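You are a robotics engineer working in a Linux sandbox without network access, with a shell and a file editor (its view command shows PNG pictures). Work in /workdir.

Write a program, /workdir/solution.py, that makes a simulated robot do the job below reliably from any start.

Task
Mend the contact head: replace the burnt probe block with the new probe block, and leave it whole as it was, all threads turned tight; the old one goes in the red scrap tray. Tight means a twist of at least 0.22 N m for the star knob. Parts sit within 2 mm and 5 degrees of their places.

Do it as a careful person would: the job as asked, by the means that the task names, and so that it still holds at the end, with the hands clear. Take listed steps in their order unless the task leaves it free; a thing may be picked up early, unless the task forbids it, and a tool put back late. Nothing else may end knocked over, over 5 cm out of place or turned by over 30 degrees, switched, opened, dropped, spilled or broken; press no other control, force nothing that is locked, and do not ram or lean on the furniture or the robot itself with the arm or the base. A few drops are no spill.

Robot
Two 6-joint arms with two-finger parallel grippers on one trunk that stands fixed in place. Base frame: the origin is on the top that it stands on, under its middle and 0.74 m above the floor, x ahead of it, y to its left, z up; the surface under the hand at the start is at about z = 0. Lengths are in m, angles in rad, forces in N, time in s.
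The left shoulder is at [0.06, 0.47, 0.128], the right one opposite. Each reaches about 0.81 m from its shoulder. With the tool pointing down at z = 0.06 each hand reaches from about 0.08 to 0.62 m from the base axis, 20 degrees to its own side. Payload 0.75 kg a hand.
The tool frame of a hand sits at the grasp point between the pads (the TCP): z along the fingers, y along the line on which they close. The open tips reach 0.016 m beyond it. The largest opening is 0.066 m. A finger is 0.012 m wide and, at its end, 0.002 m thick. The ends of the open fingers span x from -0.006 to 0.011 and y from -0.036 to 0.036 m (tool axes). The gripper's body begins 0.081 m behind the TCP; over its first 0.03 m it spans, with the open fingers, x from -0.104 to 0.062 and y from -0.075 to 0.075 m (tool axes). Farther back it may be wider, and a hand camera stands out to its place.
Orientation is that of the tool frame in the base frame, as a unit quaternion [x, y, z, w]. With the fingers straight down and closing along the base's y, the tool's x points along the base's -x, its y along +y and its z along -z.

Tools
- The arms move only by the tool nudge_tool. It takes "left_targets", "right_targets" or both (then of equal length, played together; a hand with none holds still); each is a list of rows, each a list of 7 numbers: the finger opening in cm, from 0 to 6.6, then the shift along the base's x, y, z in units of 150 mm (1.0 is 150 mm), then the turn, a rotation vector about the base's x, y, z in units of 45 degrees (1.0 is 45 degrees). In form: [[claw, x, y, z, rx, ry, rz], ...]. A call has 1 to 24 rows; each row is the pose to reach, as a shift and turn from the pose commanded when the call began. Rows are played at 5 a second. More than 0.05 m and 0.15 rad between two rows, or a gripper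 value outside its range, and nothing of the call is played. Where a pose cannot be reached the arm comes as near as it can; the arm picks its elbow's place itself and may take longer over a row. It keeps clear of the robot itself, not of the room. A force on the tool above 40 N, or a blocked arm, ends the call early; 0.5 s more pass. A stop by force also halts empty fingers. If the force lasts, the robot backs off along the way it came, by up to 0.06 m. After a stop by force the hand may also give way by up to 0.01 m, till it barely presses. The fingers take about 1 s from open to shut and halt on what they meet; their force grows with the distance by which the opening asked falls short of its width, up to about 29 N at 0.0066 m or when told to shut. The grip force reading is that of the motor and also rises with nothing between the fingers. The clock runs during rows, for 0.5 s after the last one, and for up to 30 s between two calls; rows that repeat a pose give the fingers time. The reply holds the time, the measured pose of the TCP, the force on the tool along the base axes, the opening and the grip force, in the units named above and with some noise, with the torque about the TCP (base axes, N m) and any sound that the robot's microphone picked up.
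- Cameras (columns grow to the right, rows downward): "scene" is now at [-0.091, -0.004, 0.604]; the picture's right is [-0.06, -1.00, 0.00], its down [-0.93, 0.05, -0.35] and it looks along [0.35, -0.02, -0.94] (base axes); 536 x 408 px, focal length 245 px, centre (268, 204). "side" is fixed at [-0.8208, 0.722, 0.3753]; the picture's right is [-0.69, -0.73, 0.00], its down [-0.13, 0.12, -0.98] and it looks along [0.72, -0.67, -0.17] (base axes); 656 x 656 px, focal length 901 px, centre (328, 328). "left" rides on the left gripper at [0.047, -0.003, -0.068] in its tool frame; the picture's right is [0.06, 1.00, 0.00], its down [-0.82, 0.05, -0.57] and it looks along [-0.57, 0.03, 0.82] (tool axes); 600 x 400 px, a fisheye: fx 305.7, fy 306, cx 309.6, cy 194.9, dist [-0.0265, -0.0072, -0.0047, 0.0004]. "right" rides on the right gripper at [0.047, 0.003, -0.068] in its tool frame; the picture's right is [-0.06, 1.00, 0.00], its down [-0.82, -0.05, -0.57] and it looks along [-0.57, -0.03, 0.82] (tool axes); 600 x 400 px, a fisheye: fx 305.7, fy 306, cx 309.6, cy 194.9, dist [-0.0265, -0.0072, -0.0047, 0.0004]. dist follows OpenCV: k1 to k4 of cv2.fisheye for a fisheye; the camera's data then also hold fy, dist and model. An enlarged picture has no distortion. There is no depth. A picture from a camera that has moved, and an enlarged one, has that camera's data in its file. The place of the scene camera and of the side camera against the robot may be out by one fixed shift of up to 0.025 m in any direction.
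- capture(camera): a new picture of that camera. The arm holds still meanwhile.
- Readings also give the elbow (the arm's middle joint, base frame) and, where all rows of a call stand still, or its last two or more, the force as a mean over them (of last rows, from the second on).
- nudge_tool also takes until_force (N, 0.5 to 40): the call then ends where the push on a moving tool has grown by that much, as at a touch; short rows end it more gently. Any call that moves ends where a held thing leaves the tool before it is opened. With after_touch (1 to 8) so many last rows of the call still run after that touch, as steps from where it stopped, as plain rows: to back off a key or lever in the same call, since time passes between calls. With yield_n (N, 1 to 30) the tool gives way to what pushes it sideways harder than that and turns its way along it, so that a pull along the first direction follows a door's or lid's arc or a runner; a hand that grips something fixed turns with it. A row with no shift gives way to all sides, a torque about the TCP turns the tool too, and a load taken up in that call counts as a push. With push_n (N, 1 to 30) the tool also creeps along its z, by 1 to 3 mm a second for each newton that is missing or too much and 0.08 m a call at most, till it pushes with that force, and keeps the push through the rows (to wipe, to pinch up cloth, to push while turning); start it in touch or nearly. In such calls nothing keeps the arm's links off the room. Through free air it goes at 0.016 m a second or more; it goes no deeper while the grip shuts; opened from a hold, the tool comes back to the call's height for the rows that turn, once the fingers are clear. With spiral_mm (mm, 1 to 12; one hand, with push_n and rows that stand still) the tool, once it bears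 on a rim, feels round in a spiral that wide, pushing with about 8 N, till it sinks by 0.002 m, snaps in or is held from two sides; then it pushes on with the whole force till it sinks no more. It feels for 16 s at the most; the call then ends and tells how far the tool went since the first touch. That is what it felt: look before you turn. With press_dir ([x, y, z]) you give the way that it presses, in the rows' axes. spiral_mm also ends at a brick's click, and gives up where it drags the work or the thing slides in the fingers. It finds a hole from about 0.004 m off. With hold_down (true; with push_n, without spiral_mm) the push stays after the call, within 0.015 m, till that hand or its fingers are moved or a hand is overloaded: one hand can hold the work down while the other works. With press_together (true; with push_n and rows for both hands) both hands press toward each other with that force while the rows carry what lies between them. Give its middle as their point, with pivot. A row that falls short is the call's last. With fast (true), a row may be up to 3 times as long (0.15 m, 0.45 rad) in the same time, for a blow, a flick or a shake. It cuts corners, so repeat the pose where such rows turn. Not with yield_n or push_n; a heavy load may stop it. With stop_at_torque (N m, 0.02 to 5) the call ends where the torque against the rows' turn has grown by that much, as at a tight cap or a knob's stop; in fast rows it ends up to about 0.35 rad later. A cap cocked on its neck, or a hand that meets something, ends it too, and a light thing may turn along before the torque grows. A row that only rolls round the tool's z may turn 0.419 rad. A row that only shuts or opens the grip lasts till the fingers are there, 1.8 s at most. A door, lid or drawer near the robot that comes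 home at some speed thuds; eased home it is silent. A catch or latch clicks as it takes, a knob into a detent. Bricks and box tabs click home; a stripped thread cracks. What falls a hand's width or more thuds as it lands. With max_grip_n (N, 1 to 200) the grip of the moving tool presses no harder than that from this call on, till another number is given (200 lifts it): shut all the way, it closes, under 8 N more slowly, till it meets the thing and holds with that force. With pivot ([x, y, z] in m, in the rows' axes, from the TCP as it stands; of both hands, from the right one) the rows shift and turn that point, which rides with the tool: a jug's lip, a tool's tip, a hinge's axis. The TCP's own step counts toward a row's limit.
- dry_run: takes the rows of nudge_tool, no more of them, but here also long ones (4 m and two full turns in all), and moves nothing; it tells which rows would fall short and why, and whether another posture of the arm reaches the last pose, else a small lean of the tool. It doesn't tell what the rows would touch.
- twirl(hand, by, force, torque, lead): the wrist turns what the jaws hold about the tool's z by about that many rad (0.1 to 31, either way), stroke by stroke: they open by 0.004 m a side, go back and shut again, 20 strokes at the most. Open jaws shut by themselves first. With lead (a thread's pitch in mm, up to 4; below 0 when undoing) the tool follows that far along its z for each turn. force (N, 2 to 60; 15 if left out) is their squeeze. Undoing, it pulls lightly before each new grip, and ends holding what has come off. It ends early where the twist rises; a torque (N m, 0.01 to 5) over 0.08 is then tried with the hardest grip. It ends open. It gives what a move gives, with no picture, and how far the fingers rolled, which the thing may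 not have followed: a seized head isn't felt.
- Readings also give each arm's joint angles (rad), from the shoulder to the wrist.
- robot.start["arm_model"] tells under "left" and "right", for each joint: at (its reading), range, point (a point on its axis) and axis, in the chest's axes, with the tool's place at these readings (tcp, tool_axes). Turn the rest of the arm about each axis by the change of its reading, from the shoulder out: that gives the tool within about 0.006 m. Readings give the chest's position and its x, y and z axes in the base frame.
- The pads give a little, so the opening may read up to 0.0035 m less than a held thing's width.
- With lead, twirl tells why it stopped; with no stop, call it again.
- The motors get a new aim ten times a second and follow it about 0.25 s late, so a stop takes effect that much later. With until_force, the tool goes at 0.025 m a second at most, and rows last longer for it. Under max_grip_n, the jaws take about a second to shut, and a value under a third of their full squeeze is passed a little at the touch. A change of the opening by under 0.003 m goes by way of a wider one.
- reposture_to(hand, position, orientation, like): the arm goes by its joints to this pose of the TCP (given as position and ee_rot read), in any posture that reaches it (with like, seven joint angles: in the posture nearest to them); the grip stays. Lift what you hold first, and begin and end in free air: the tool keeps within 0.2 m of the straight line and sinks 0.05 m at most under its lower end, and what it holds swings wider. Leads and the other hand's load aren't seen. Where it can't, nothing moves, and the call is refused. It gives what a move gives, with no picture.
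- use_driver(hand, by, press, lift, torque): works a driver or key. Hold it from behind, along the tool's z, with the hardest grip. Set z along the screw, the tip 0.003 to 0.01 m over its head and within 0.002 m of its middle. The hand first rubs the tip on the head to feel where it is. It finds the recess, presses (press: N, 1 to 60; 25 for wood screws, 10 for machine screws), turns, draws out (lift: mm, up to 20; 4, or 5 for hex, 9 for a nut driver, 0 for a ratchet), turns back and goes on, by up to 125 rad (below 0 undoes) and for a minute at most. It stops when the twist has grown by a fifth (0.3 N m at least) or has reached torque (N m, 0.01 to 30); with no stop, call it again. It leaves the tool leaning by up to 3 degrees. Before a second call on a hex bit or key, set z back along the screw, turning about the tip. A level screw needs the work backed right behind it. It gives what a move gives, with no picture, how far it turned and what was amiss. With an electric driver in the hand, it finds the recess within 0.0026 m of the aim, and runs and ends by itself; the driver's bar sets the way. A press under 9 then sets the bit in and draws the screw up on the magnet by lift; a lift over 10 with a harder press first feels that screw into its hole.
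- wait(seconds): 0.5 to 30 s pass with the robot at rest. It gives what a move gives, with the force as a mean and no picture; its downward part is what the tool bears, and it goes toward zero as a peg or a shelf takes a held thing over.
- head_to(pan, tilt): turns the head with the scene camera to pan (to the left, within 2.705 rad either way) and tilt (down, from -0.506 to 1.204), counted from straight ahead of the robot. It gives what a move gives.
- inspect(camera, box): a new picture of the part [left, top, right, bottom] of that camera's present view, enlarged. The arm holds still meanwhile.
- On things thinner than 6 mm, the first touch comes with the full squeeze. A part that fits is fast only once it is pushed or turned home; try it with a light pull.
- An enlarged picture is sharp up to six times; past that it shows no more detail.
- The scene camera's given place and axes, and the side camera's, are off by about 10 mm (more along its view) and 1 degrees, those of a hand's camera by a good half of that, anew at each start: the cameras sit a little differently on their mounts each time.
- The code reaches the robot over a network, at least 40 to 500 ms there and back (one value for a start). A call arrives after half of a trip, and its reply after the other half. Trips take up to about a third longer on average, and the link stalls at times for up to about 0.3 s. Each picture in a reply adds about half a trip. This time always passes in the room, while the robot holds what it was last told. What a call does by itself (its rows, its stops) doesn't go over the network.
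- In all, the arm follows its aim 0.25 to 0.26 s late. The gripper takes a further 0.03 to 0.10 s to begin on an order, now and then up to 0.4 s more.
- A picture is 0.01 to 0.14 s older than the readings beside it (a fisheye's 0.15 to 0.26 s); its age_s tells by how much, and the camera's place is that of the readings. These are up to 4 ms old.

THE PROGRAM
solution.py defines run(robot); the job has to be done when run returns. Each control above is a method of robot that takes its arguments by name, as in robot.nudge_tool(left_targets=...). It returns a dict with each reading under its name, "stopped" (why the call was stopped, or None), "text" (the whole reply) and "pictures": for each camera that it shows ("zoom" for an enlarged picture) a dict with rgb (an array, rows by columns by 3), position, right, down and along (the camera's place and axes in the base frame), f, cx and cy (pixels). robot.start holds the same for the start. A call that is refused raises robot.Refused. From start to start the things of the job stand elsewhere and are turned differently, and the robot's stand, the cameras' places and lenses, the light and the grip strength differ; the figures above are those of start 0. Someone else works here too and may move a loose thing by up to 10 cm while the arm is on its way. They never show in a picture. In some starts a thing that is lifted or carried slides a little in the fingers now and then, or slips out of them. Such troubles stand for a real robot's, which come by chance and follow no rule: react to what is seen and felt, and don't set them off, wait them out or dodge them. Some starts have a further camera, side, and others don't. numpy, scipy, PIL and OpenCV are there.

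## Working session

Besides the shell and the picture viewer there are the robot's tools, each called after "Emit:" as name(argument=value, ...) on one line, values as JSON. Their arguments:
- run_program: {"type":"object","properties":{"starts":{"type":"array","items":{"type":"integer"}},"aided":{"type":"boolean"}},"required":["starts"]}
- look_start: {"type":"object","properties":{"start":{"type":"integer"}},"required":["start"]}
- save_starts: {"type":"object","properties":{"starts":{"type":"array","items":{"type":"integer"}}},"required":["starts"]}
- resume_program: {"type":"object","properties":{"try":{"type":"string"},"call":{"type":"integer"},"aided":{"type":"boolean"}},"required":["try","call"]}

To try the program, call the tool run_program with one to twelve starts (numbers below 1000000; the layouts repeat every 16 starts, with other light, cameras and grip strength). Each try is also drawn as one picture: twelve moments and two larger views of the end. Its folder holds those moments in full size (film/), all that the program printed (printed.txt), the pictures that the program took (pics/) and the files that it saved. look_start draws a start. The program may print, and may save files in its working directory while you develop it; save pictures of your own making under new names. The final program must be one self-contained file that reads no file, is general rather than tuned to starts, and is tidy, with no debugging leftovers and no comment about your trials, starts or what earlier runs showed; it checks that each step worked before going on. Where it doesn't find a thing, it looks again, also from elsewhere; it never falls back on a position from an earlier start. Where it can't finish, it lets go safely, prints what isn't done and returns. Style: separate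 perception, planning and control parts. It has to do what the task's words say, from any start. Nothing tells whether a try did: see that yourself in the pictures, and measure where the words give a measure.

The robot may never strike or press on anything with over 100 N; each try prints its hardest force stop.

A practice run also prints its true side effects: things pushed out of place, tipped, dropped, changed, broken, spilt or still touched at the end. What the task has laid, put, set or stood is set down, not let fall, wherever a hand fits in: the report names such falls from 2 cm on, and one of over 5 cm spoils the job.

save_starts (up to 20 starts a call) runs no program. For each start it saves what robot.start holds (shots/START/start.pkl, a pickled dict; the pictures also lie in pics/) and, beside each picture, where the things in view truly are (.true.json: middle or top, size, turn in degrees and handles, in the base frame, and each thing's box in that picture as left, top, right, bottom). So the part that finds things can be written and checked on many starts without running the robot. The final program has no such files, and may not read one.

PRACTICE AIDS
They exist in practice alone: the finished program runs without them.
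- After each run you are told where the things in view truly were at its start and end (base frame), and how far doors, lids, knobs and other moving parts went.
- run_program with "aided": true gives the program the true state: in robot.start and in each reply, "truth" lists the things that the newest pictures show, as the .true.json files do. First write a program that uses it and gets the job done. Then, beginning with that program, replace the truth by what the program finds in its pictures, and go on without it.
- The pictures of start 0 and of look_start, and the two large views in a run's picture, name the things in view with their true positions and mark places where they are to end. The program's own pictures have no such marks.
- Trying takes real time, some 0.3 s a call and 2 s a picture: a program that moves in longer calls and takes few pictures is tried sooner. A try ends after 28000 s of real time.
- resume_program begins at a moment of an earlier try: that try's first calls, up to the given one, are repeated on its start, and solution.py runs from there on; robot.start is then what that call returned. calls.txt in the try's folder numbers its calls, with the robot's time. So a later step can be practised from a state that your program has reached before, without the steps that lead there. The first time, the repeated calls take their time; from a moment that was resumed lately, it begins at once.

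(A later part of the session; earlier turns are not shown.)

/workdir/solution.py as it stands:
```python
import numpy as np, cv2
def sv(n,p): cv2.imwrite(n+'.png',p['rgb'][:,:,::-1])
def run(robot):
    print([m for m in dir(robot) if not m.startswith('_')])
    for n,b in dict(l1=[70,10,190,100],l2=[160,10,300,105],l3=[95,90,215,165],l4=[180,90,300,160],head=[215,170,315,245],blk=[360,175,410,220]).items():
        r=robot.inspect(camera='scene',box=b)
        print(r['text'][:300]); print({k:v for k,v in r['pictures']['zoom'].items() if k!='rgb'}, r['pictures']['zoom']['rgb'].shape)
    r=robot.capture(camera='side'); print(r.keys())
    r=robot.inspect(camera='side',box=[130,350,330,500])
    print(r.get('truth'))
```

```bash
cd /workdir; ls -R runs/002_start1; cat runs/002_start1/calls.txt; head -c 1500 runs/002_start1/printed.txt; cat > /workdir/mont.py <<'E'
import sys,cv2,numpy as np
def mont(files,out,cols=3,scale=1.0,label=True):
    ims=[]
    for f in files:
        im=cv2.imread(f) if isinstance(f,str) else f
        if scale!=1: im=cv2.resize(im,None,fx=scale,fy=scale,interpolation=cv2.INTER_CUBIC if scale>1 else cv2.INTER_AREA)
        if label and isinstance(f,str): cv2.putText(im,f.replace('runs/','').replace('pics/','')[-40:],(3,14),0,0.45,(0,255,255),1)
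        ims.append(im)
    h=max(i.shape[0] for i in ims); w=max(i.shape[1] for i in ims)
    rows=(len(ims)+cols-1)//cols
    g=np.zeros((rows*h,min(cols,len(ims))*w,3),np.uint8)
    for k,i in enumerate(ims): g[k//cols*h:k//cols*h+i.shape[0],k%cols*w:k%cols*w+i.shape[1]]=i
    cv2.imwrite(out,g)
if __name__=='__main__':
    mont(sys.argv[4:],sys.argv[1],int(sys.argv[2]),float(sys.argv[3]))
E
python3 mont.py /tmp/m.png 3 1 runs/002_start1/pics/*zoom*.png
```

```text
runs/002_start1:
calls.txt
film
film.png
pics
printed.txt
solution.py

runs/002_start1/film:
00_0s.png
01_0s.png
02_0s.png
03_6s.png
04_6s.png
05_6s.png
06_6s.png
07_6s.png
08_6s.png
09_6s.png
10_6s.png
11_6s.png

runs/002_start1/pics:
000_left.json
000_left.png
000_right.json
000_right.png
000_scene.json
000_scene.png
000_side.json
000_side.png
001_zoom.json
001_zoom.png
002_zoom.json
002_zoom.png
003_zoom.json
003_zoom.png
004_zoom.json
004_zoom.png
005_zoom.json
005_zoom.png
006_zoom.json
006_zoom.png
007_side.json
007_side.png
008_zoom.json
008_zoom.png
1 0.3 s inspect
2 1.1 s inspect
3 1.8 s inspect
4 2.5 s inspect
5 3.2 s inspect
6 3.9 s inspect
7 4.7 s capture
8 5.5 s inspect
['Refused', 'start']
4.47 times; it has an f, cx and cy of its own
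{'position': array([-0.0906, -0.0124,  0.6048]), 'right': array([-0.1757, -0.9844,  0.    ]), 'down': array([-0.9175,  0.1637, -0.3624]), 'along': array([ 0.3567, -0.0637, -0.932 ]), 'f': 1164.0, 'cx': 884.4, 'cy': 869.5, 'age_s': 0.049} (408, 536, 3)
3.83 times; it has an f, cx and cy of its own
{'position': array([-0.0906, -0.0124,  0.6048]), 'right': array([-0.1756, -0.9845,  0.    ]), 'down': array([-0.9175,  0.1637, -0.3624]), 'along': array([ 0.3567, -0.0636, -0.932 ]), 'f': 997.8, 'cx': 413.5, 'cy': 764.9, 'age_s': 0.044} (408, 536, 3)
4.47 times; it has an f, cx and cy of its own
{'position': array([-0.0906, -0.0124,  0.6048]), 'right': array([-0.1756, -0.9845,  0.    ]), 'down': array([-0.9175,  0.1637, -0.3624]), 'along': array([ 0.3567, -0.0636, -0.932 ]), 'f': 1164.0, 'cx': 772.7, 'cy': 545.7, 'age_s': 0.028} (408, 536, 3)
4.47 times; it has an f, cx and cy of its own
{'position': array([-0.0906, -0.0124,  0.6048]), 'right': array([-0.1756, -0.9845,  0.    ]), 'down': array([-0.9175,  0.1637, -0.3624]), 'along': array([ 0.3567, -0.0636, -0.932 ]), 'f': 1164.0, 'cx': 393.1, 'cy': 556.9, 'age_s': 0.033} (408, 536, 3)
5.36 times; it has an f, cx and cy of its own
{'position': array([-0.0906, -0.0124,  0.6048]), 'right': array([-0.1756, -0.9845,  0.    ]), 'down': array([-0.9175,  0.1637, -0.3624]), 'along': array([ 0.3567, -0.0636, -0.932 ]), 'f': 1396.9, 'cx': 284.1, 'cy': 185.2, 'age_s': 0.051} (408
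```

View /tmp/m.png

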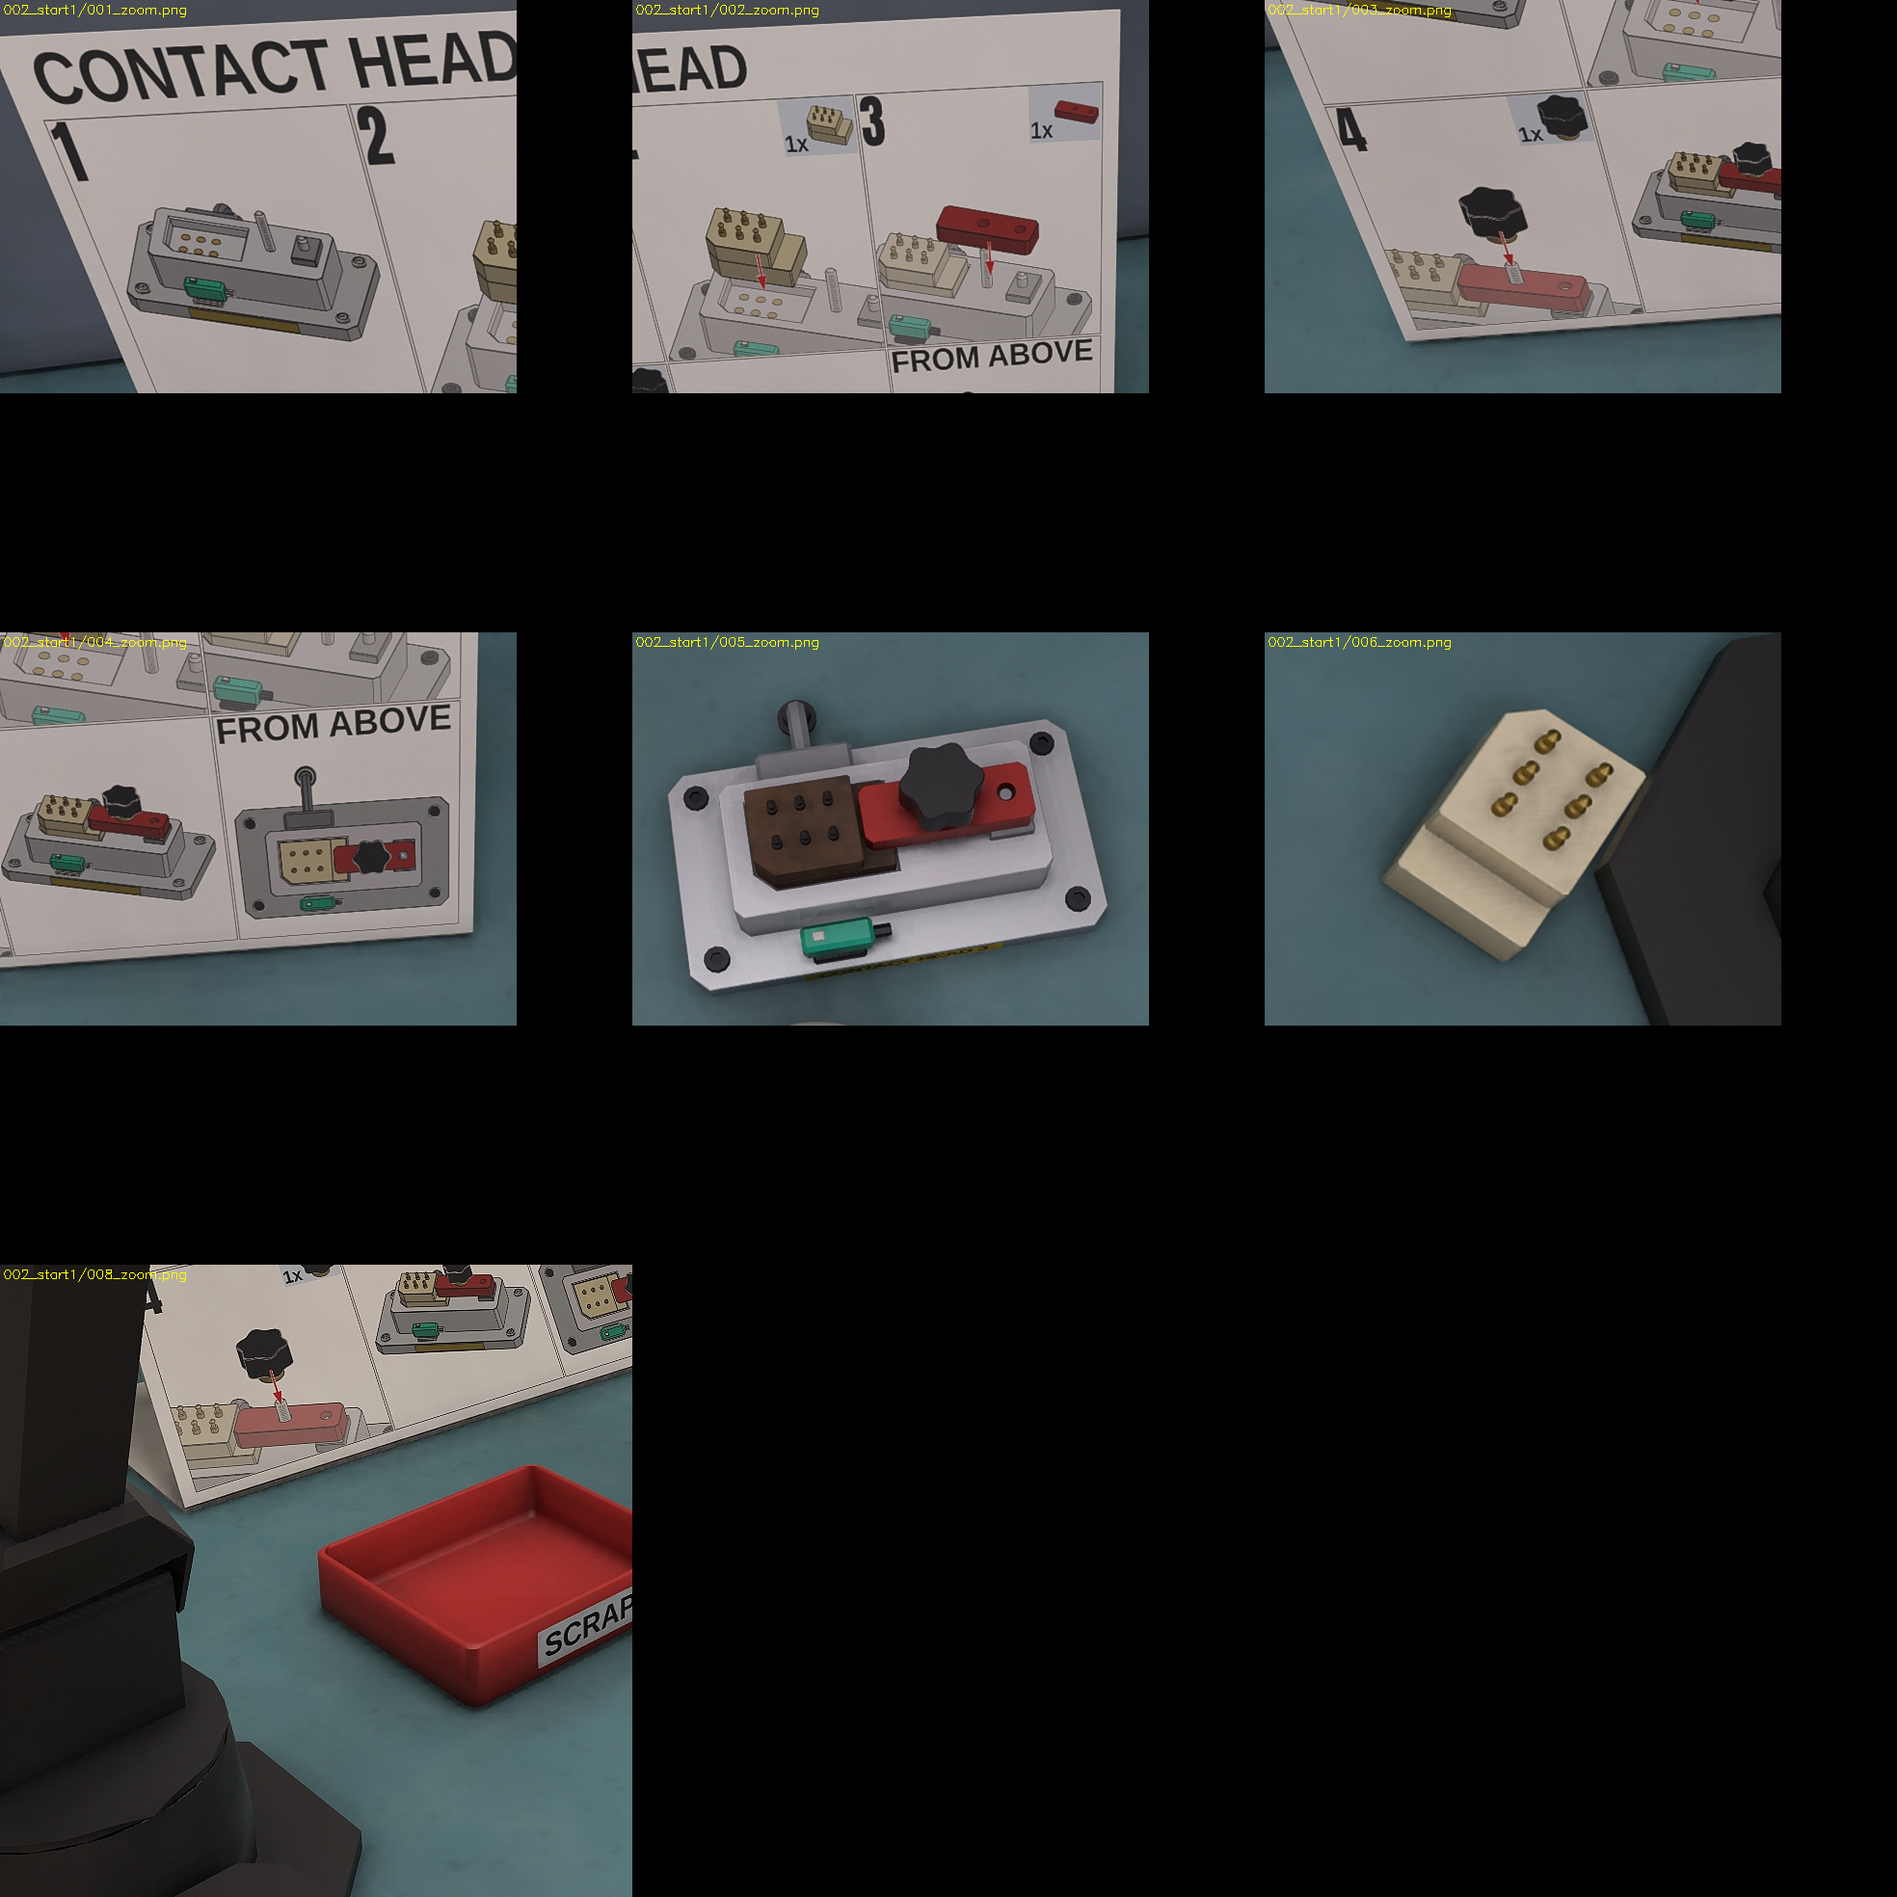

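```bash
cd /workdir; python3 -c "
import pickle,numpy as np,cv2
from mont import mont
ims=[]
for s in [1,2,3,4,6,11]:
    d=pickle.load(open(f'shots/{s}/start.pkl','rb'))
    ims.append(d['pictures']['right']['rgb'][:,:,::-1].copy())
mont(ims,'/tmp/m.png',3)
from scipy.spatial.transform import Rotation as R
for s in range(16):
    d=pickle.load(open(f'shots/{s}/start.pkl','rb'))
    for h in ['right','left']:
        p=d['pictures'][h]; Rt=R.from_quat(d[h+'_ee_rot']).as_matrix()
        print(s,h,np.round(Rt.T@(p['position']-d[h+'_position']),4),np.round(Rt.T@p['along'],3),np.round(Rt.T@p['right'],3),p['f'],p['fy'],p['cx'],p['cy'],p['dist'],p['rgb'].shape) if s<5 else 0
"
```

```text
0 right [ 0.0476  0.0023 -0.0693] [-0.573 -0.034  0.819] [-0.059  0.998  0.   ] 305.7 306.0 309.6 194.9 [-0.0265 -0.0072 -0.0047  0.0004] (400, 600, 3)
0 left [ 0.0467 -0.0028 -0.0683] [-0.573  0.035  0.819] [ 0.06   0.998 -0.001] 305.7 306.0 309.6 194.9 [-0.0265 -0.0072 -0.0047  0.0004] (400, 600, 3)
1 right [ 0.0476  0.0025 -0.0688] [-0.574 -0.036  0.818] [-0.059  0.998  0.003] 305.7 306.0 309.6 194.9 [-0.0265 -0.0072 -0.0047  0.0004] (400, 600, 3)
1 left [ 0.0469 -0.0024 -0.069 ] [-0.575  0.034  0.818] [0.06  0.998 0.001] 305.7 306.0 309.6 194.9 [-0.0265 -0.0072 -0.0047  0.0004] (400, 600, 3)
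2 right [ 0.0468  0.0035 -0.069 ] [-0.573 -0.035  0.819] [-0.06   0.998  0.001] 305.7 306.0 309.6 194.9 [-0.0265 -0.0072 -0.0047  0.0004] (400, 600, 3)
2 left [ 0.0477 -0.0031 -0.0687] [-0.574  0.031  0.819] [0.058 0.998 0.003] 305.7 306.0 309.6 194.9 [-0.0265 -0.0072 -0.0047  0.0004] (400, 600, 3)
3 right [ 0.0478  0.003  -0.0689] [-0.574 -0.035  0.818] [-0.061  0.998 -0.   ] 305.7 306.0 309.6 194.9 [-0.0265 -0.0072 -0.0047  0.0004] (400, 600, 3)
3 left [ 0.0465 -0.0031 -0.069 ] [-0.574  0.034  0.818] [0.06  0.998 0.001] 305.7 306.0 309.6 194.9 [-0.0265 -0.0072 -0.0047  0.0004] (400, 600, 3)
4 right [ 0.0469  0.0041 -0.0693] [-0.574 -0.033  0.818] [-0.058  0.998  0.   ] 305.7 306.0 309.6 194.9 [-0.0265 -0.0072 -0.0047  0.0004] (400, 600, 3)
4 left [ 0.0472 -0.0035 -0.0691] [-0.573  0.036  0.819] [ 0.062  0.998 -0.   ] 305.7 306.0 309.6 194.9 [-0.0265 -0.0072 -0.0047  0.0004] (400, 600, 3)
```

View /tmp/m.png

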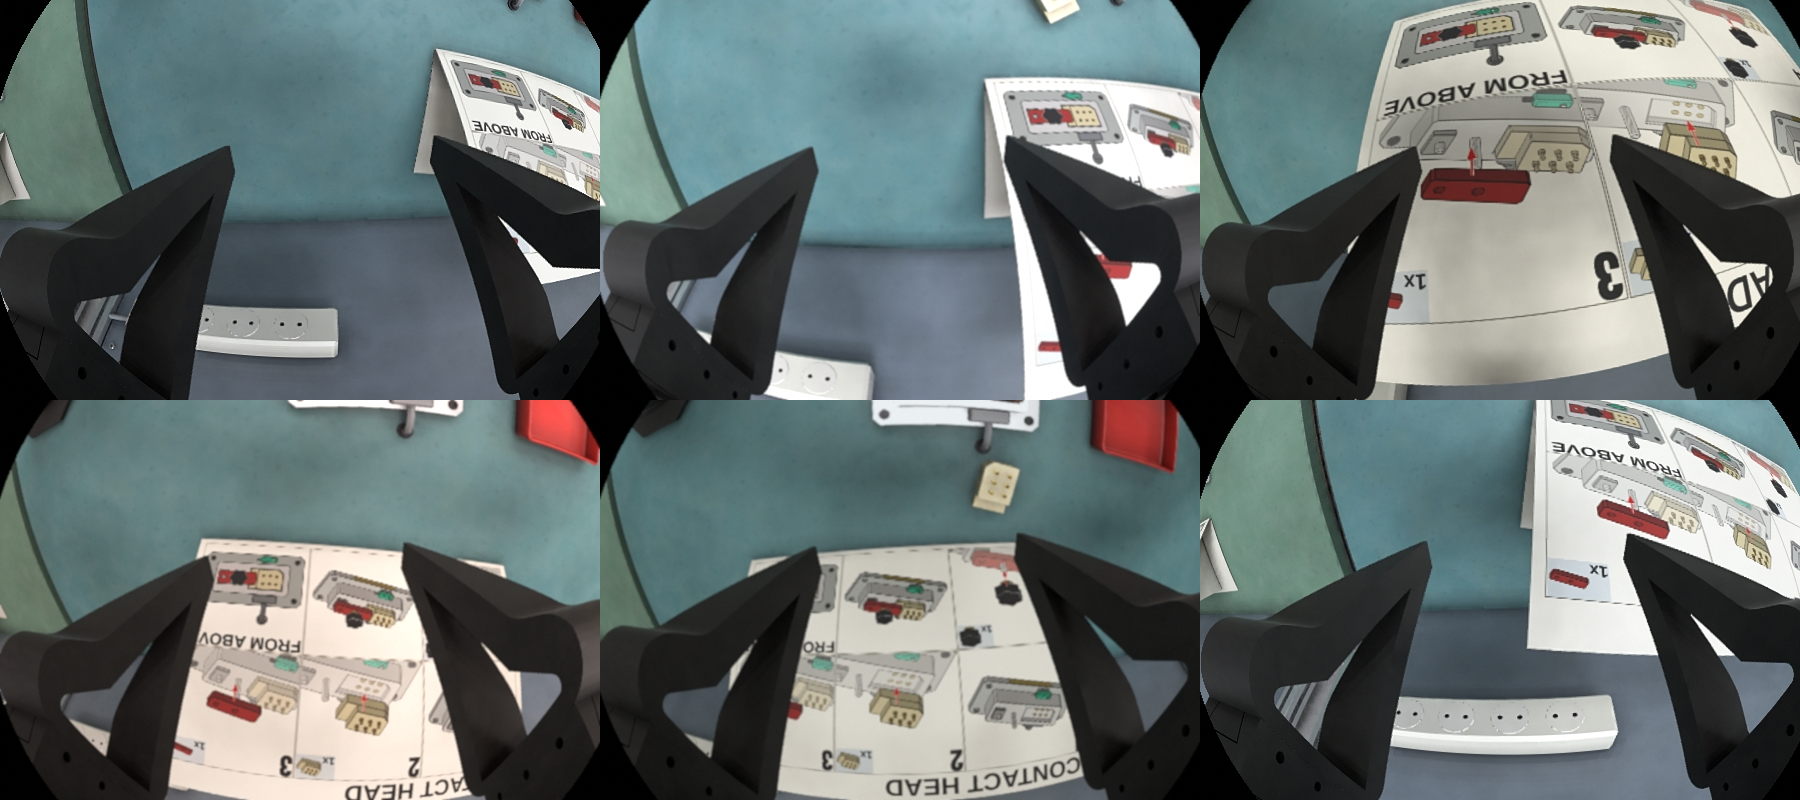

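```bash
mkdir -p /workdir/dev; cd /workdir; cat > dev/xlib.py <<'E'
import numpy as np, cv2, json, pickle
from scipy.spatial.transform import Rotation as Rot
np.set_printoptions(precision=4,suppress=True,linewidth=170)
def down(yaw=0.,pitch=0.):
    return Rot.from_euler('z',yaw,degrees=True)*Rot.from_euler('y',pitch,degrees=True)*Rot.from_quat([0,1,0,0])
class X:
    def __init__(s,robot):
        s.r=robot; s.last=robot.start; s.log=[]
        s.claw={h:s.last[h+'_gripper_width']*100 for h in('left','right')}
        s.claw={h:min(6.6,max(0,v)) for h,v in s.claw.items()}
    def pose(s,h): return np.array(s.last[h+'_position']),Rot.from_quat(s.last[h+'_ee_rot'])
    def call(s,name,**k):
        r=getattr(s.r,name)(**k)
        if 'left_position' in r or 'right_position' in r: s.last={**s.last,**r}
        s.log.append((name,k,{a:b for a,b in r.items() if a!='pictures'}))
        return r
    def shift(s,h,d,w=(0,0,0),step=0.03,astep=0.12,hold=0,claw=None,**k):
        d=np.array(d,float); w=np.array(w,float)
        if claw is not None: s.claw[h]=claw
        n=max(1,int(np.ceil(max(np.linalg.norm(d)/step,np.linalg.norm(w)/astep))))
        while n>24-hold:
            m=20; s.shift(h,d*m/n,w*m/n,step*1.001,astep*1.001,**k); d=d*(n-m)/n; w=w*(n-m)/n; n-=m
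        rows=[[s.claw[h],*(d*min(i,n)/n/0.15),*(w*min(i,n)/n/(np.pi/4))] for i in range(1,n+1+hold)]
        rows=[[float(v) for v in r] for r in rows]
        return s.call('nudge_tool',**{h+'_targets':rows},**k)
    def go(s,h,p,R,it=1,v=False,**k):
        for i in range(it):
            p0,R0=s.pose(h)
            r=s.shift(h,np.array(p)-p0,(R*R0.inv()).as_rotvec(),**k)
            p0,R0=s.pose(h)
            if v: print('go',h,i,'err mm',(p0-p)*1e3,'deg',np.degrees((R0*R.inv()).as_rotvec()),'F',s.last[h+'_ft_force'],'T',s.last[h+'_wrist_torque'],r['stopped'],'t',r['time'])
        return r
    def show(s,h,tag=''):
        p,R=s.pose(h); print(tag,h,p,'tilt',np.degrees((R*down().inv()).as_rotvec()).round(1),'F',s.last[h+'_ft_force'],'T',s.last[h+'_wrist_torque'],'w',s.last[h+'_gripper_width'],s.last[h+'_grasp_force'],'t',s.last['time'],s.last['stopped'])
    def dump(s): pickle.dump(s.log,open('log.pkl','wb'))
def thing(r,n):
    for t in r.get('truth',[]):
        if t['name']==n: return t
E
cat > dev/mk.sh <<'E'
#!/bin/sh
cat "$@" > /workdir/solution.py
E
chmod +x dev/mk.sh
cat > dev/e1.py <<'E'
def run(robot):
    x=X(robot); h='right'
    k=np.array(thing(robot.start,'star knob')['centre'])
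    r=x.go('left',[0.25,0.3,0.28],down(),v=True)
    print(r['text']); print(r.keys(), r['pictures'].keys())
    x.go(h,[0.2,-0.2,0.25],down(),v=True)
    for p,yaw in [([0.03,0.02,0.12],0),([0.03,0.02,0.07],0),([0.0,0.0,0.05],0),([0.0,0.02,0.07],45),([0,0.03,0.07],90),([0,0.03,0.07],-45)]:
        x.go(h,k+p,down(yaw),it=3,v=True)
        print(x.last['right_joint angles'])
        r=x.call('capture',camera=h)
        r=x.call('inspect',camera=h,box=[150,0,450,200])
        print({a:b for a,b in r['pictures']['zoom'].items() if a!='rgb'},r['text'])
    x.dump()
E
dev/mk.sh dev/xlib.py dev/e1.py
```

```text
(no output)
```

Emit:
run_program(starts=[0], aided=true)

```text
start 0: the program ran to its end; ended at 35 s after 32 calls; force stops 0; side effects: none; picture: runs/003_start0/film.png
truly, at the start (base frame, m): new probe block middle [0.031, -0.282, 0.017], turned -54.0 degrees; clamp bar middle [0.18, -0.077, 0.054], turned -90.0 degrees; star knob middle [0.18, -0.074, 0.073], turned -90.0 degrees; burnt probe block middle [0.18, -0.022, 0.051], turned -90.0 degrees; scrap tray top [0.175, 0.2, 0.004], turned -90.0 degrees; leaflet middle [0.424, -0.088, 0.133], turned -80.0 degrees; red scrap tray middle [0.175, 0.2, 0.018], turned -90.0 degrees
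truly, at the end (base frame, m): new probe block middle [0.031, -0.282, 0.017], turned -54.0 degrees; clamp bar middle [0.18, -0.077, 0.054], turned -90.0 degrees; star knob middle [0.18, -0.074, 0.073], turned -90.0 degrees; burnt probe block middle [0.18, -0.022, 0.051], turned -90.0 degrees; scrap tray top [0.175, 0.2, 0.004], turned -90.0 degrees; leaflet middle [0.424, -0.088, 0.133], turned -80.0 degrees; red scrap tray middle [0.175, 0.2, 0.018], turned -90.0 degrees
] None t 15.2
go right 2 err mm [-0.5 -0.9 -0.6] deg [ 0.      0.     -0.1146] F [0.0, 0.8, -0.8] T [0.02, -0.04, -0.01] None t 16.2
[1.278, 0.225, 0.0, 1.632, 0.002, 1.285, 1.278]
{'position': array([ 0.1319, -0.0724,  0.1917]), 'right': array([0.0615, 0.9981, 0.0004]), 'down': array([ 0.8175, -0.0506,  0.5737]), 'along': array([ 0.5727, -0.035 , -0.819 ]), 'f': 455.4, 'cx': 324.3, 'cy': 493.5, 'age_s': 0.196} 1.49 times; it has an f, cx and cy of its own
go right 0 err mm [ 1.6 -0.5  2.7] deg [ 0.1786  1.0664 -0.6948] F [-0.5, -4.1, -0.6] T [0.05, 0.01, -0.03] None t 19.2
go right 1 err mm [-0.2  1.8  3. ] deg [0.2737 0.2374 0.2838] F [0.4, -1.1, 0.4] T [-0.02, 0.02, -0.01] None t 20.2
go right 2 err mm [0.7 1.4 1. ] deg [ 0.4055 -0.0802  0.4337] F [0.1, 0.7, 1.6] T [0.0, 0.02, 0.05] None t 21.2
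[1.29, 0.276, 0.0, 1.487, 0.0, 1.375, 0.496]
{'position': array([ 0.1448, -0.0853,  0.2126]), 'right': array([-0.6687,  0.7435,  0.0031]), 'down': array([0.6074, 0.544 , 0.5788]), 'along': array([ 0.4287,  0.389 , -0.8154]), 'f': 455.4, 'cx': 324.3, 'cy': 493.5, 'age_s': 0.189} 1.49 times; it has an f, cx and cy of its own
go right 0 err mm [-0.2 -4.1 -2.6] deg [-0.8104  0.6483 -0.6483] F [-0.1, -1.9, -1.1] T [0.0, -0.06, -0.02] None t 24.2
go right 1 err mm [ 1.1 -0.9 -1.5] deg [ 0.1621 -0.     -0.3242] F [-1.0, -2.4, -2.0] T [0.0, 0.05, -0.05] None t 25.2
go right 2 err mm [-0.3  1.1  1. ] deg [ 0.2431 -0.081   0.1621] F [-0.7, -4.2, -0.9] T [0.04, 0.0, -0.02] None t 26.2
[1.297, 0.305, 0.0, 1.44, 0.0, 1.391, -0.278]
{'position': array([ 0.1764, -0.0907,  0.2132]), 'right': array([-0.9984,  0.0562, -0.0002]), 'down': array([0.0456, 0.8129, 0.5807]), 'along': array([ 0.0328,  0.5797, -0.8142]), 'f': 455.4, 'cx': 324.3, 'cy': 493.5, 'age_s': 0.201} 1.49 times; it has an f, cx and cy of its own
go right 0 err mm [-2.6  1.1 -0. ] deg [-2.3435 -0.2693  1.2055] F [-1.2, -3.2, 0.5] T [0.04, -0.01, 0.07] None t 31.8
go right 1 err mm [-1.7  2.9 -5.9] deg [-0.9165 -0.1165  0.3332] F [0.8, 3.5, 0.9] T [-0.05, 0.02, 0.04] None t 32.8
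go right 2 err mm [ 1.6 -0.1  0.5] deg [ 0.2374  0.2738 -0.5395] F [1.1, 3.7, 0.4] T [-0.07, -0.02, 0.01] None t 33.7
[1.292, 0.305, 0.0, 1.443, 0.007, 1.389, 2.084]
{'position': array([ 0.1501, -0.0093,  0.2127]), 'right': array([0.7548, 0.6559, 0.0006]), 'down': array([ 0.5394, -0.6213,  0.5683]), 'along': array([ 0.3732, -0.4286, -0.8228]), 'f': 455.4, 'cx': 324.3, 'cy': 493.5, 'age_s': 0.179} 1.49 times; it has an f, cx and cy of its own
```

```bash
cd /workdir; head -c 3000 runs/003_start0/printed.txt; ls runs/003_start0 runs/003_start0/pics | tr '\n' ' '; python3 mont.py /tmp/m.png 3 1 $(ls runs/003_start0/pics/*_right.png | tail -n +2)  $(ls runs/003_start0/pics/*_zoom.png | head -3)
```

```text
go left 0 err mm [ 0.  -1.9  6.4] deg [-0.6875  0.      0.2292] F [0.2, -2.1, 1.6] T [-0.05, -0.01, 0.01] None t 2.6
time: 2.6
left_position: [0.25, 0.2981, 0.2864]
left_ee_rot: [-0.002, 1.0, -0.006, 0.0]
left_ft_force: [0.2, -2.1, 1.6]
left_wrist_torque: [-0.05, -0.01, 0.01]
left_gripper_width: 0.0662
left_grasp_force: 0.0
left_joint angles: [0.73, -0.328, 0.0, 1.714, 0.01, 1.749, 0.733]
left_elbow: [0.0326, 0.4961, 0.4332]
right_position: [0.2967, -0.2956, 0.2906]
right_ee_rot: [-0.002, 1.0, -0.005, -0.007]
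right_ft_force: [0.3, -0.6, 0.5]
right_wrist_torque: [-0.03, 0.05, 0.03]
right_gripper_width: 0.066
right_grasp_force: 0.1
right_joint angles: [0.635, -0.187, 0.0, 1.569, 0.0, 1.778, 0.63]
right_elbow: [0.0603, -0.4679, 0.4363]
left joints allow a turn about the tool's z of: [3.665, -2.269]
chest position: [-0.0, 0.0001, 0.1281]
chest axes: [[1.0, 0.0, 0.0], [0.0, 1.0, 0.0], [0.0, 0.0, 1.0]]
head pan, tilt: [-0.058, 1.211]
dict_keys(['stopped', 'text', 'time', 'left_position', 'left_ee_rot', 'left_ft_force', 'left_wrist_torque', 'left_gripper_width', 'left_grasp_force', 'left_joint angles', 'left_elbow', 'right_position', 'right_ee_rot', 'right_ft_force', 'right_wrist_torque', 'right_gripper_width', 'right_grasp_force', 'right_joint angles', 'right_elbow', "left joints allow a turn about the tool's z of", 'chest position', 'chest axes', 'head pan, tilt', 'truth', 'pictures']) dict_keys([])
go right 0 err mm [ 0.6 -2.1  2.5] deg [ 0.3438 -0.3438  0.    ] F [-0.1, 0.4, 1.6] T [-0.05, 0.0, 0.04] None t 4.3
go right 0 err mm [-2.4 -2.1 -7.2] deg [-0.9167  0.      0.2292] F [-0.2, -3.4, -1.4] T [-0.03, 0.01, 0.02] None t 6.3
go right 1 err mm [-1.   2.1  0.5] deg [-0.2292 -0.2292 -0.1146] F [-1.6, -3.2, -1.6] T [0.06, -0.04, 0.02] None t 7.3
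go right 2 err mm [-1.3  2.9  0.7] deg [0.1146 0.1146 0.    ] F [-0.6, 1.6, -0.1] T [-0.07, -0.02, -0.07] None t 8.3
[1.229, 0.295, 0.0, 1.29, 0.002, 1.555, 1.229]
{'position': array([ 0.1611, -0.0488,  0.2626]), 'right': array([0.0606, 0.9982, 0.003 ]), 'down': array([ 0.8175, -0.0514,  0.5737]), 'along': array([ 0.5728, -0.0323, -0.819 ]), 'f': 455.4, 'cx': 324.3, 'cy': 493.5, 'age_s': 0.182} 1.49 times; it has an f, cx and cy of its own
go right 0 err mm [-1.7 -2.6 -0.2] deg [0.1146 0.1146 0.    ] F [0.6, 1.5, 0.8] T [-0.02, -0.02, -0.02] None t 10.3
go right 1 err mm [-0.3 -2.4 -0.6] deg [0.1146 0.1146 0.    ] F [-1.0, -2.7, -1.3] T [0.01, 0.0, -0.04] None t 11.3
go right 2 err mm [ 1.2 -0.1  1.1] deg [-0.1146  0.1146  0.    ] F [-0.8, -2.8, 0.5] T [0.02, 0.0, -0.01] None t 12.2
[1.222, 0.307, 0.0, 1.438, 0.002, 1.4, 1.222]
{'position': array([ 0.1637, -0.0515,  0.2133]), 'right': array([ 0.0605,  0.9982, -0.0012]), 'down': array([ 0.8181, -0.0489,  0.573 ]), 'along': array([ 0.5719, -0.0357, -0.8196]), 'f': 455.4, 'cx': 324.3, 'cy': 493.5, 'age_s': 0.184} 1.49 times; it has an f, cx and cy of its own
go right 0 err mm [ 3.8  2.9 -2.6] deg [-0.573   0.2292  0.    ] F [1.7, 3.3, -0.5] T [-0.02, 0.02, 0.05]runs/003_start0: calls.txt film film.png log.pkl pics printed.txt solution.py  runs/003_start0/pics: 000_left.json 000_left.png 000_right.json 000_right.png 000_scene.json 000_scene.png 000_side.json 000_side.png 007_right.json 007_right.png 008_zoom.json 008_zoom.png 013_right.json 013_right.png 014_zoom.json 014_zoom.png 018_right.json 018_right.png 019_zoom.json 019_zoom.png 024_right.json 024_right.png 025_zoom.json 025_zoom.png 030_right.json 030_right.png 031_zoom.json 031_zoom.png 036_right.json 036_right.png 037_zoom.json 037_zoom.png 
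```

View /tmp/m.png

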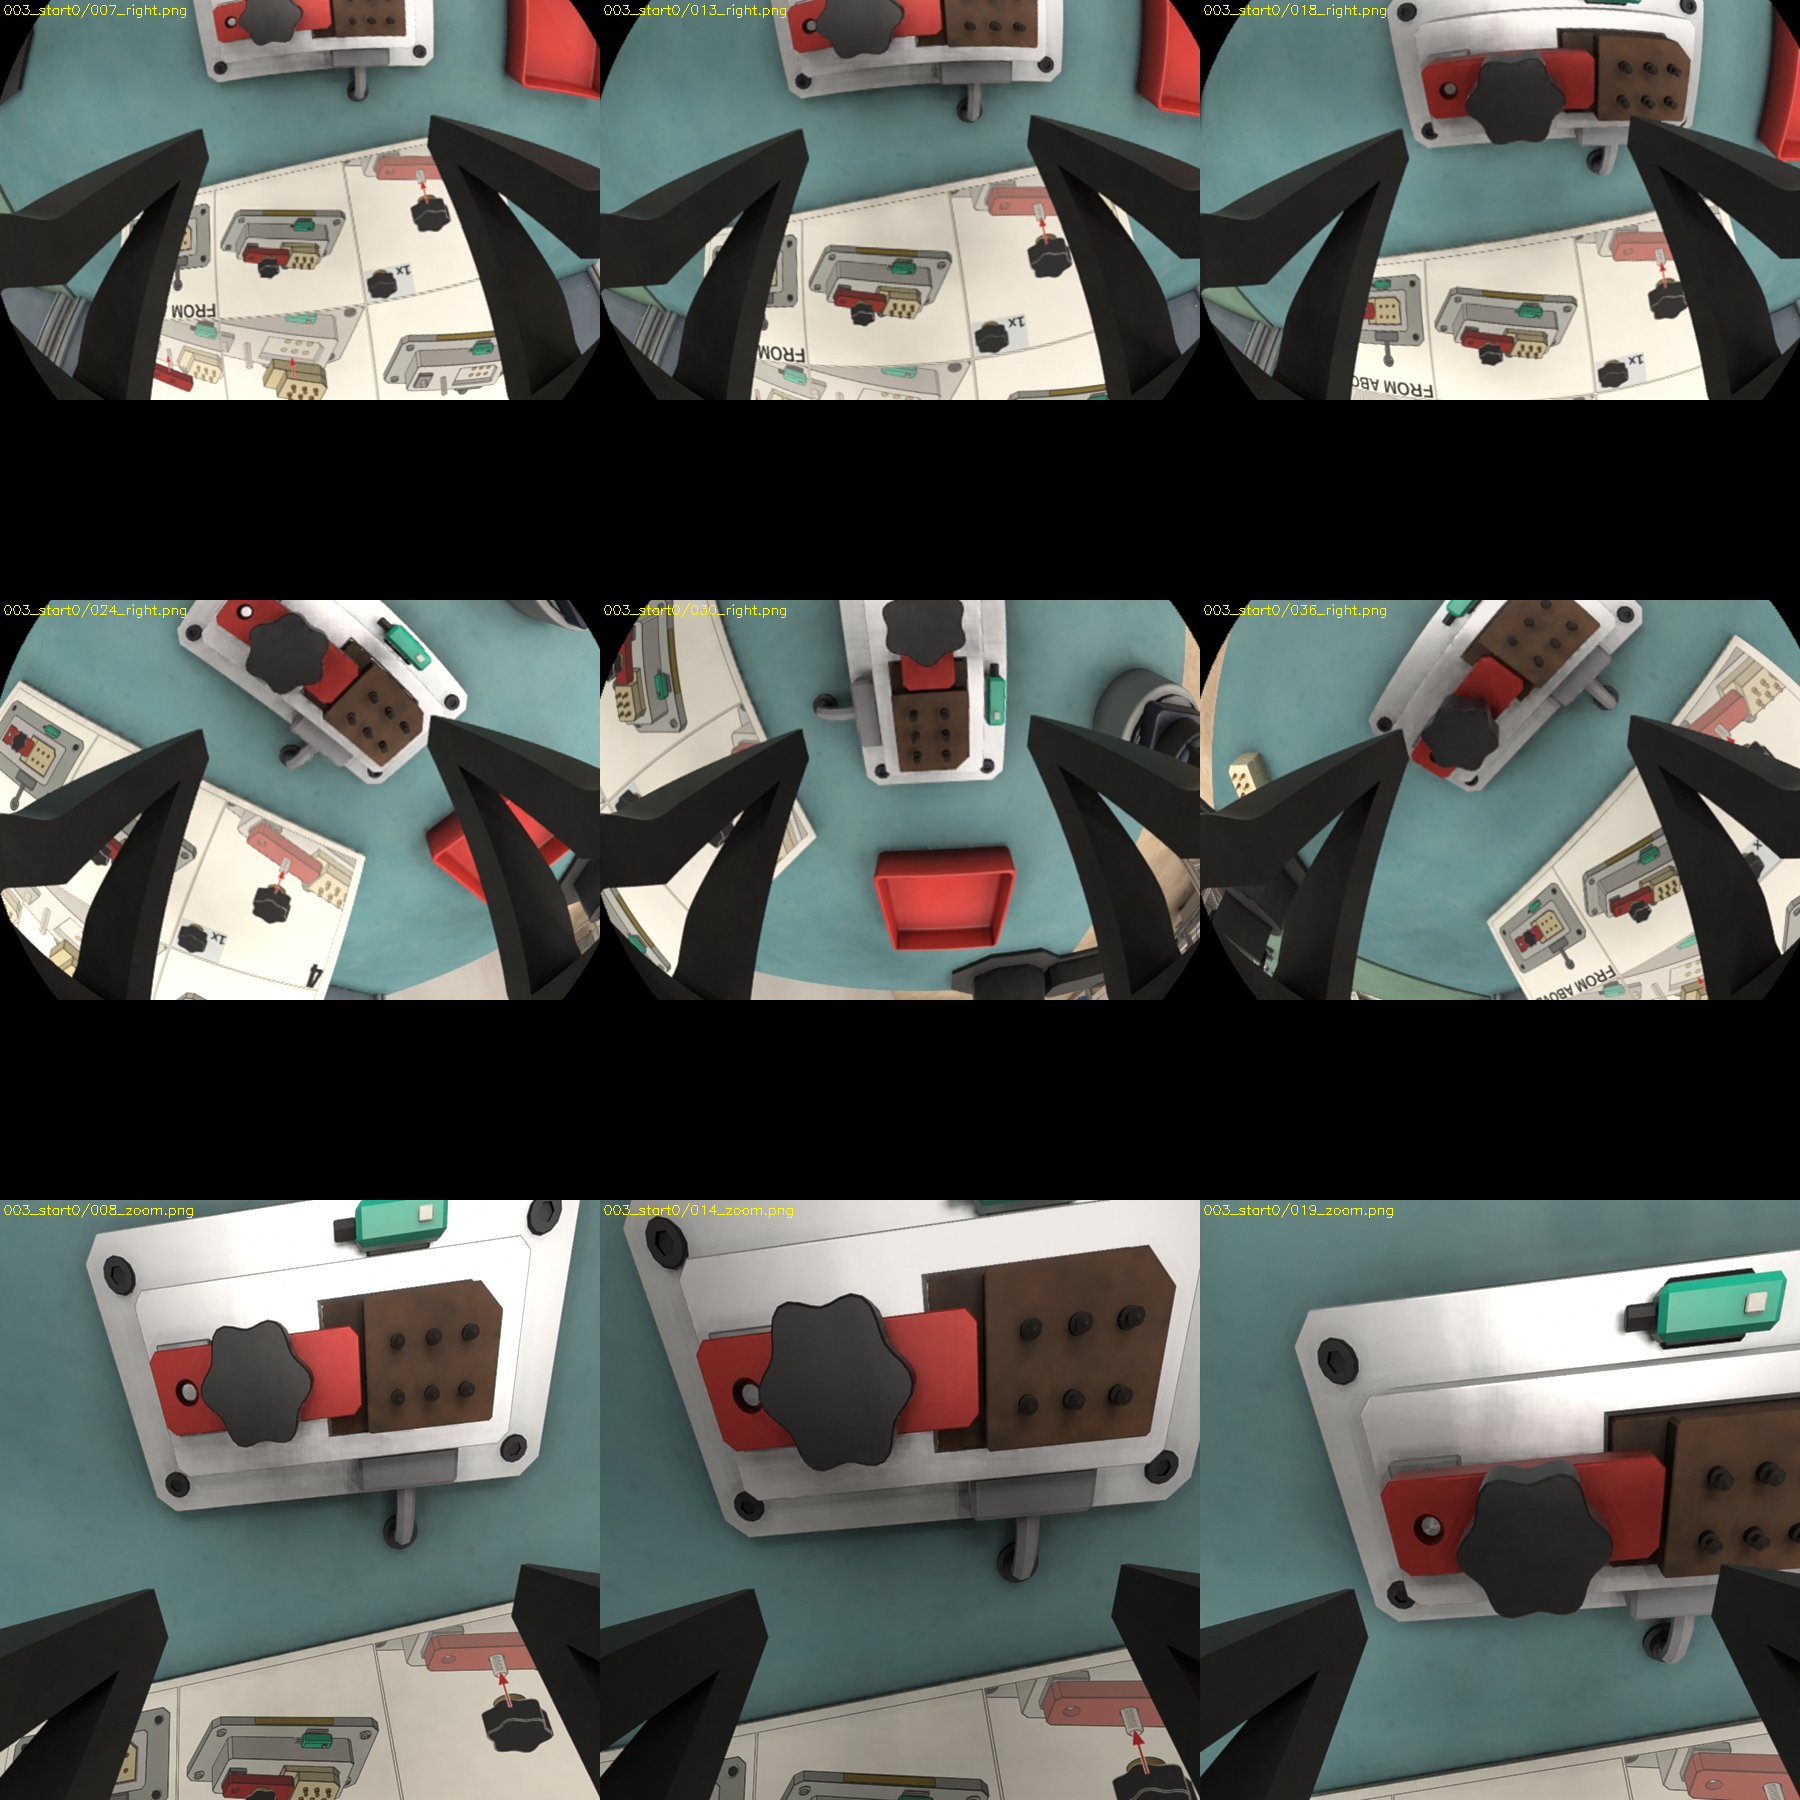

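```bash
cd /workdir; cat > dev/e2.py <<'E'
def run(robot):
    x=X(robot); h='right'
    k=np.array(thing(robot.start,'star knob')['centre'])
    r=x.go('left',[0.25,0.3,0.28],down())
    r=x.call('inspect',camera='scene',box=[240,140,340,215])
    x.go(h,[0.2,-0.2,0.25],down())
    for p,yaw,pit in [([-0.02,0.02,0.10],0,0),([-0.01,0.02,0.05],0,0),([0.0,-0.01,0.07],90,0),([0.0,0.04,0.07],-70,0),([0,0.02,0.05],45,20),([0,0.0,0.05],100,25)]:
        x.go(h,k+p,down(yaw,pit),it=2)
        x.show(h)
        r=x.call('inspect',camera=h,box=[150,0,450,200] if pit==0 else [160,0,460,300])
    x.go(h,k+[0,-0.15,0.1],down(90,0),it=1)
    b=np.array(thing(robot.start,'new probe block')['centre'])
    for p,yaw,pit in [([0.0,0,0.07],0,0),([0.0,0,0.05],-54,0),([0.0,0,0.05],60,0)]:
        x.go(h,b+[0.0,0,0.15],down(yaw,pit),it=1)
        x.go(h,b+p,down(yaw,pit),it=2)
        x.show(h)
        r=x.call('inspect',camera=h,box=[210,0,410,200])
    x.go(h,[0.25,-0.3,0.12],down(0,0),it=1)
    for c in [6.6,4.0,2.0,0.0]:
        x.shift(h,[0,0,0],claw=c); x.show(h)
        r=x.call('inspect',camera=h,box=[150,70,470,390])
    x.dump()
E
dev/mk.sh dev/xlib.py dev/e2.py
```

```text
(no output)
```

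Emit:
run_program(starts=[0], aided=true)

```text
start 0: the program ran to its end; ended at 62 s after 43 calls; force stops 0; side effects: none; picture: runs/004_start0/film.png
truly, at the start (base frame, m): new probe block middle [0.031, -0.282, 0.017], turned -54.0 degrees; clamp bar middle [0.18, -0.077, 0.054], turned -90.0 degrees; star knob middle [0.18, -0.074, 0.073], turned -90.0 degrees; burnt probe block middle [0.18, -0.022, 0.051], turned -90.0 degrees; scrap tray top [0.175, 0.2, 0.004], turned -90.0 degrees; leaflet middle [0.424, -0.088, 0.133], turned -80.0 degrees; red scrap tray middle [0.175, 0.2, 0.018], turned -90.0 degrees
truly, at the end (base frame, m): new probe block middle [0.031, -0.282, 0.017], turned -54.0 degrees; clamp bar middle [0.18, -0.077, 0.054], turned -90.0 degrees; star knob middle [0.18, -0.074, 0.073], turned -90.0 degrees; burnt probe block middle [0.18, -0.022, 0.051], turned -90.0 degrees; scrap tray top [0.175, 0.2, 0.004], turned -90.0 degrees; leaflet middle [0.424, -0.088, 0.133], turned -80.0 degrees; red scrap tray middle [0.175, 0.2, 0.018], turned -90.0 degrees
 right [ 0.157  -0.0511  0.173 ] tilt [-0.2  0.   0.1] F [-1.1, -2.5, -0.8] T [-0.03, -0.02, 0.01] w 0.066 0.1 t 7.7 None
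 right [ 0.1708 -0.0535  0.1235] tilt [ 0.3  0.  -0.1] F [-0.2, 0.0, 1.2] T [0.06, -0.01, -0.02] w 0.066 0.1 t 10.2 None
 right [ 0.1815 -0.0857  0.1436] tilt [ 0.1  0.4 90.2] F [0.4, 3.6, 1.9] T [-0.04, 0.03, 0.05] w 0.066 0.1 t 15.2 None
 right [ 0.1813 -0.031   0.1366] tilt [ -0.6  -0.5 -70.5] F [1.9, 3.3, -0.1] T [0.02, -0.01, 0.07] w 0.066 0.0 t 22.3 None
 right [ 0.1814 -0.0513  0.1217] tilt [-7.9 19.  44.5] F [0.7, 2.4, 0.3] T [-0.03, 0.02, -0.05] w 0.066 0.0 t 27.9 None
 right [ 0.1801 -0.0747  0.1236] tilt [-22.   18.3  98.8] F [0.9, 4.1, -1.2] T [0.02, 0.03, -0.01] w 0.066 0.1 t 31.8 None
 right [ 0.0309 -0.2831  0.0853] tilt [-0.3  0.1  0.2] F [-0.2, 0.1, -0.2] T [0.01, 0.0, -0.04] w 0.066 0.0 t 40.5 None
 right [ 0.0316 -0.2831  0.0662] tilt [  0.1   0.1 -54.3] F [0.0, -0.2, 1.1] T [-0.01, -0.01, -0.04] w 0.066 0.0 t 45.8 None
 right [ 0.0311 -0.2808  0.0675] tilt [ 0.2  0.  60.3] F [0.1, -0.2, 0.9] T [0.0, -0.05, 0.0] w 0.066 0.0 t 53.0 None
 right [ 0.2428 -0.3013  0.1141] tilt [-0.8  0.7  1.1] F [-0.6, -0.2, 0.2] T [0.02, -0.04, 0.03] w 0.066 0.2 t 56.9 None
 right [ 0.2434 -0.3018  0.1138] tilt [-0.8  0.8  0.5] F [-1.4, -1.2, -1.2] T [0.01, 0.04, 0.05] w 0.0401 0.0 t 58.7 None
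 right [ 0.2444 -0.3009  0.1139] tilt [-0.6  0.6  0.5] F [0.2, -0.4, -0.5] T [-0.03, -0.02, 0.0] w 0.0202 0.0 t 60.3 None
 right [ 0.2438 -0.3017  0.114 ] tilt [-0.8  0.7  0.5] F [-1.6, -0.8, -0.8] T [0.01, -0.03, -0.06] w 0.0 22.9 t 61.9 None
```

```bash
cd /workdir; ls runs/004_start0/pics/*zoom.png | tr '\n' ' '; python3 mont.py /tmp/m.png 3 1 $(ls runs/004_start0/pics/*_zoom.png | sed -n 2,10p);  python3 mont.py /tmp/m2.png 2 1 $(ls runs/004_start0/pics/*_zoom.png | sed -n 11,14p)
```

```text
runs/004_start0/pics/002_zoom.png runs/004_start0/pics/007_zoom.png runs/004_start0/pics/010_zoom.png runs/004_start0/pics/014_zoom.png runs/004_start0/pics/018_zoom.png runs/004_start0/pics/022_zoom.png runs/004_start0/pics/025_zoom.png runs/004_start0/pics/032_zoom.png runs/004_start0/pics/037_zoom.png runs/004_start0/pics/042_zoom.png runs/004_start0/pics/046_zoom.png runs/004_start0/pics/048_zoom.png runs/004_start0/pics/050_zoom.png runs/004_start0/pics/053_zoom.png 
```

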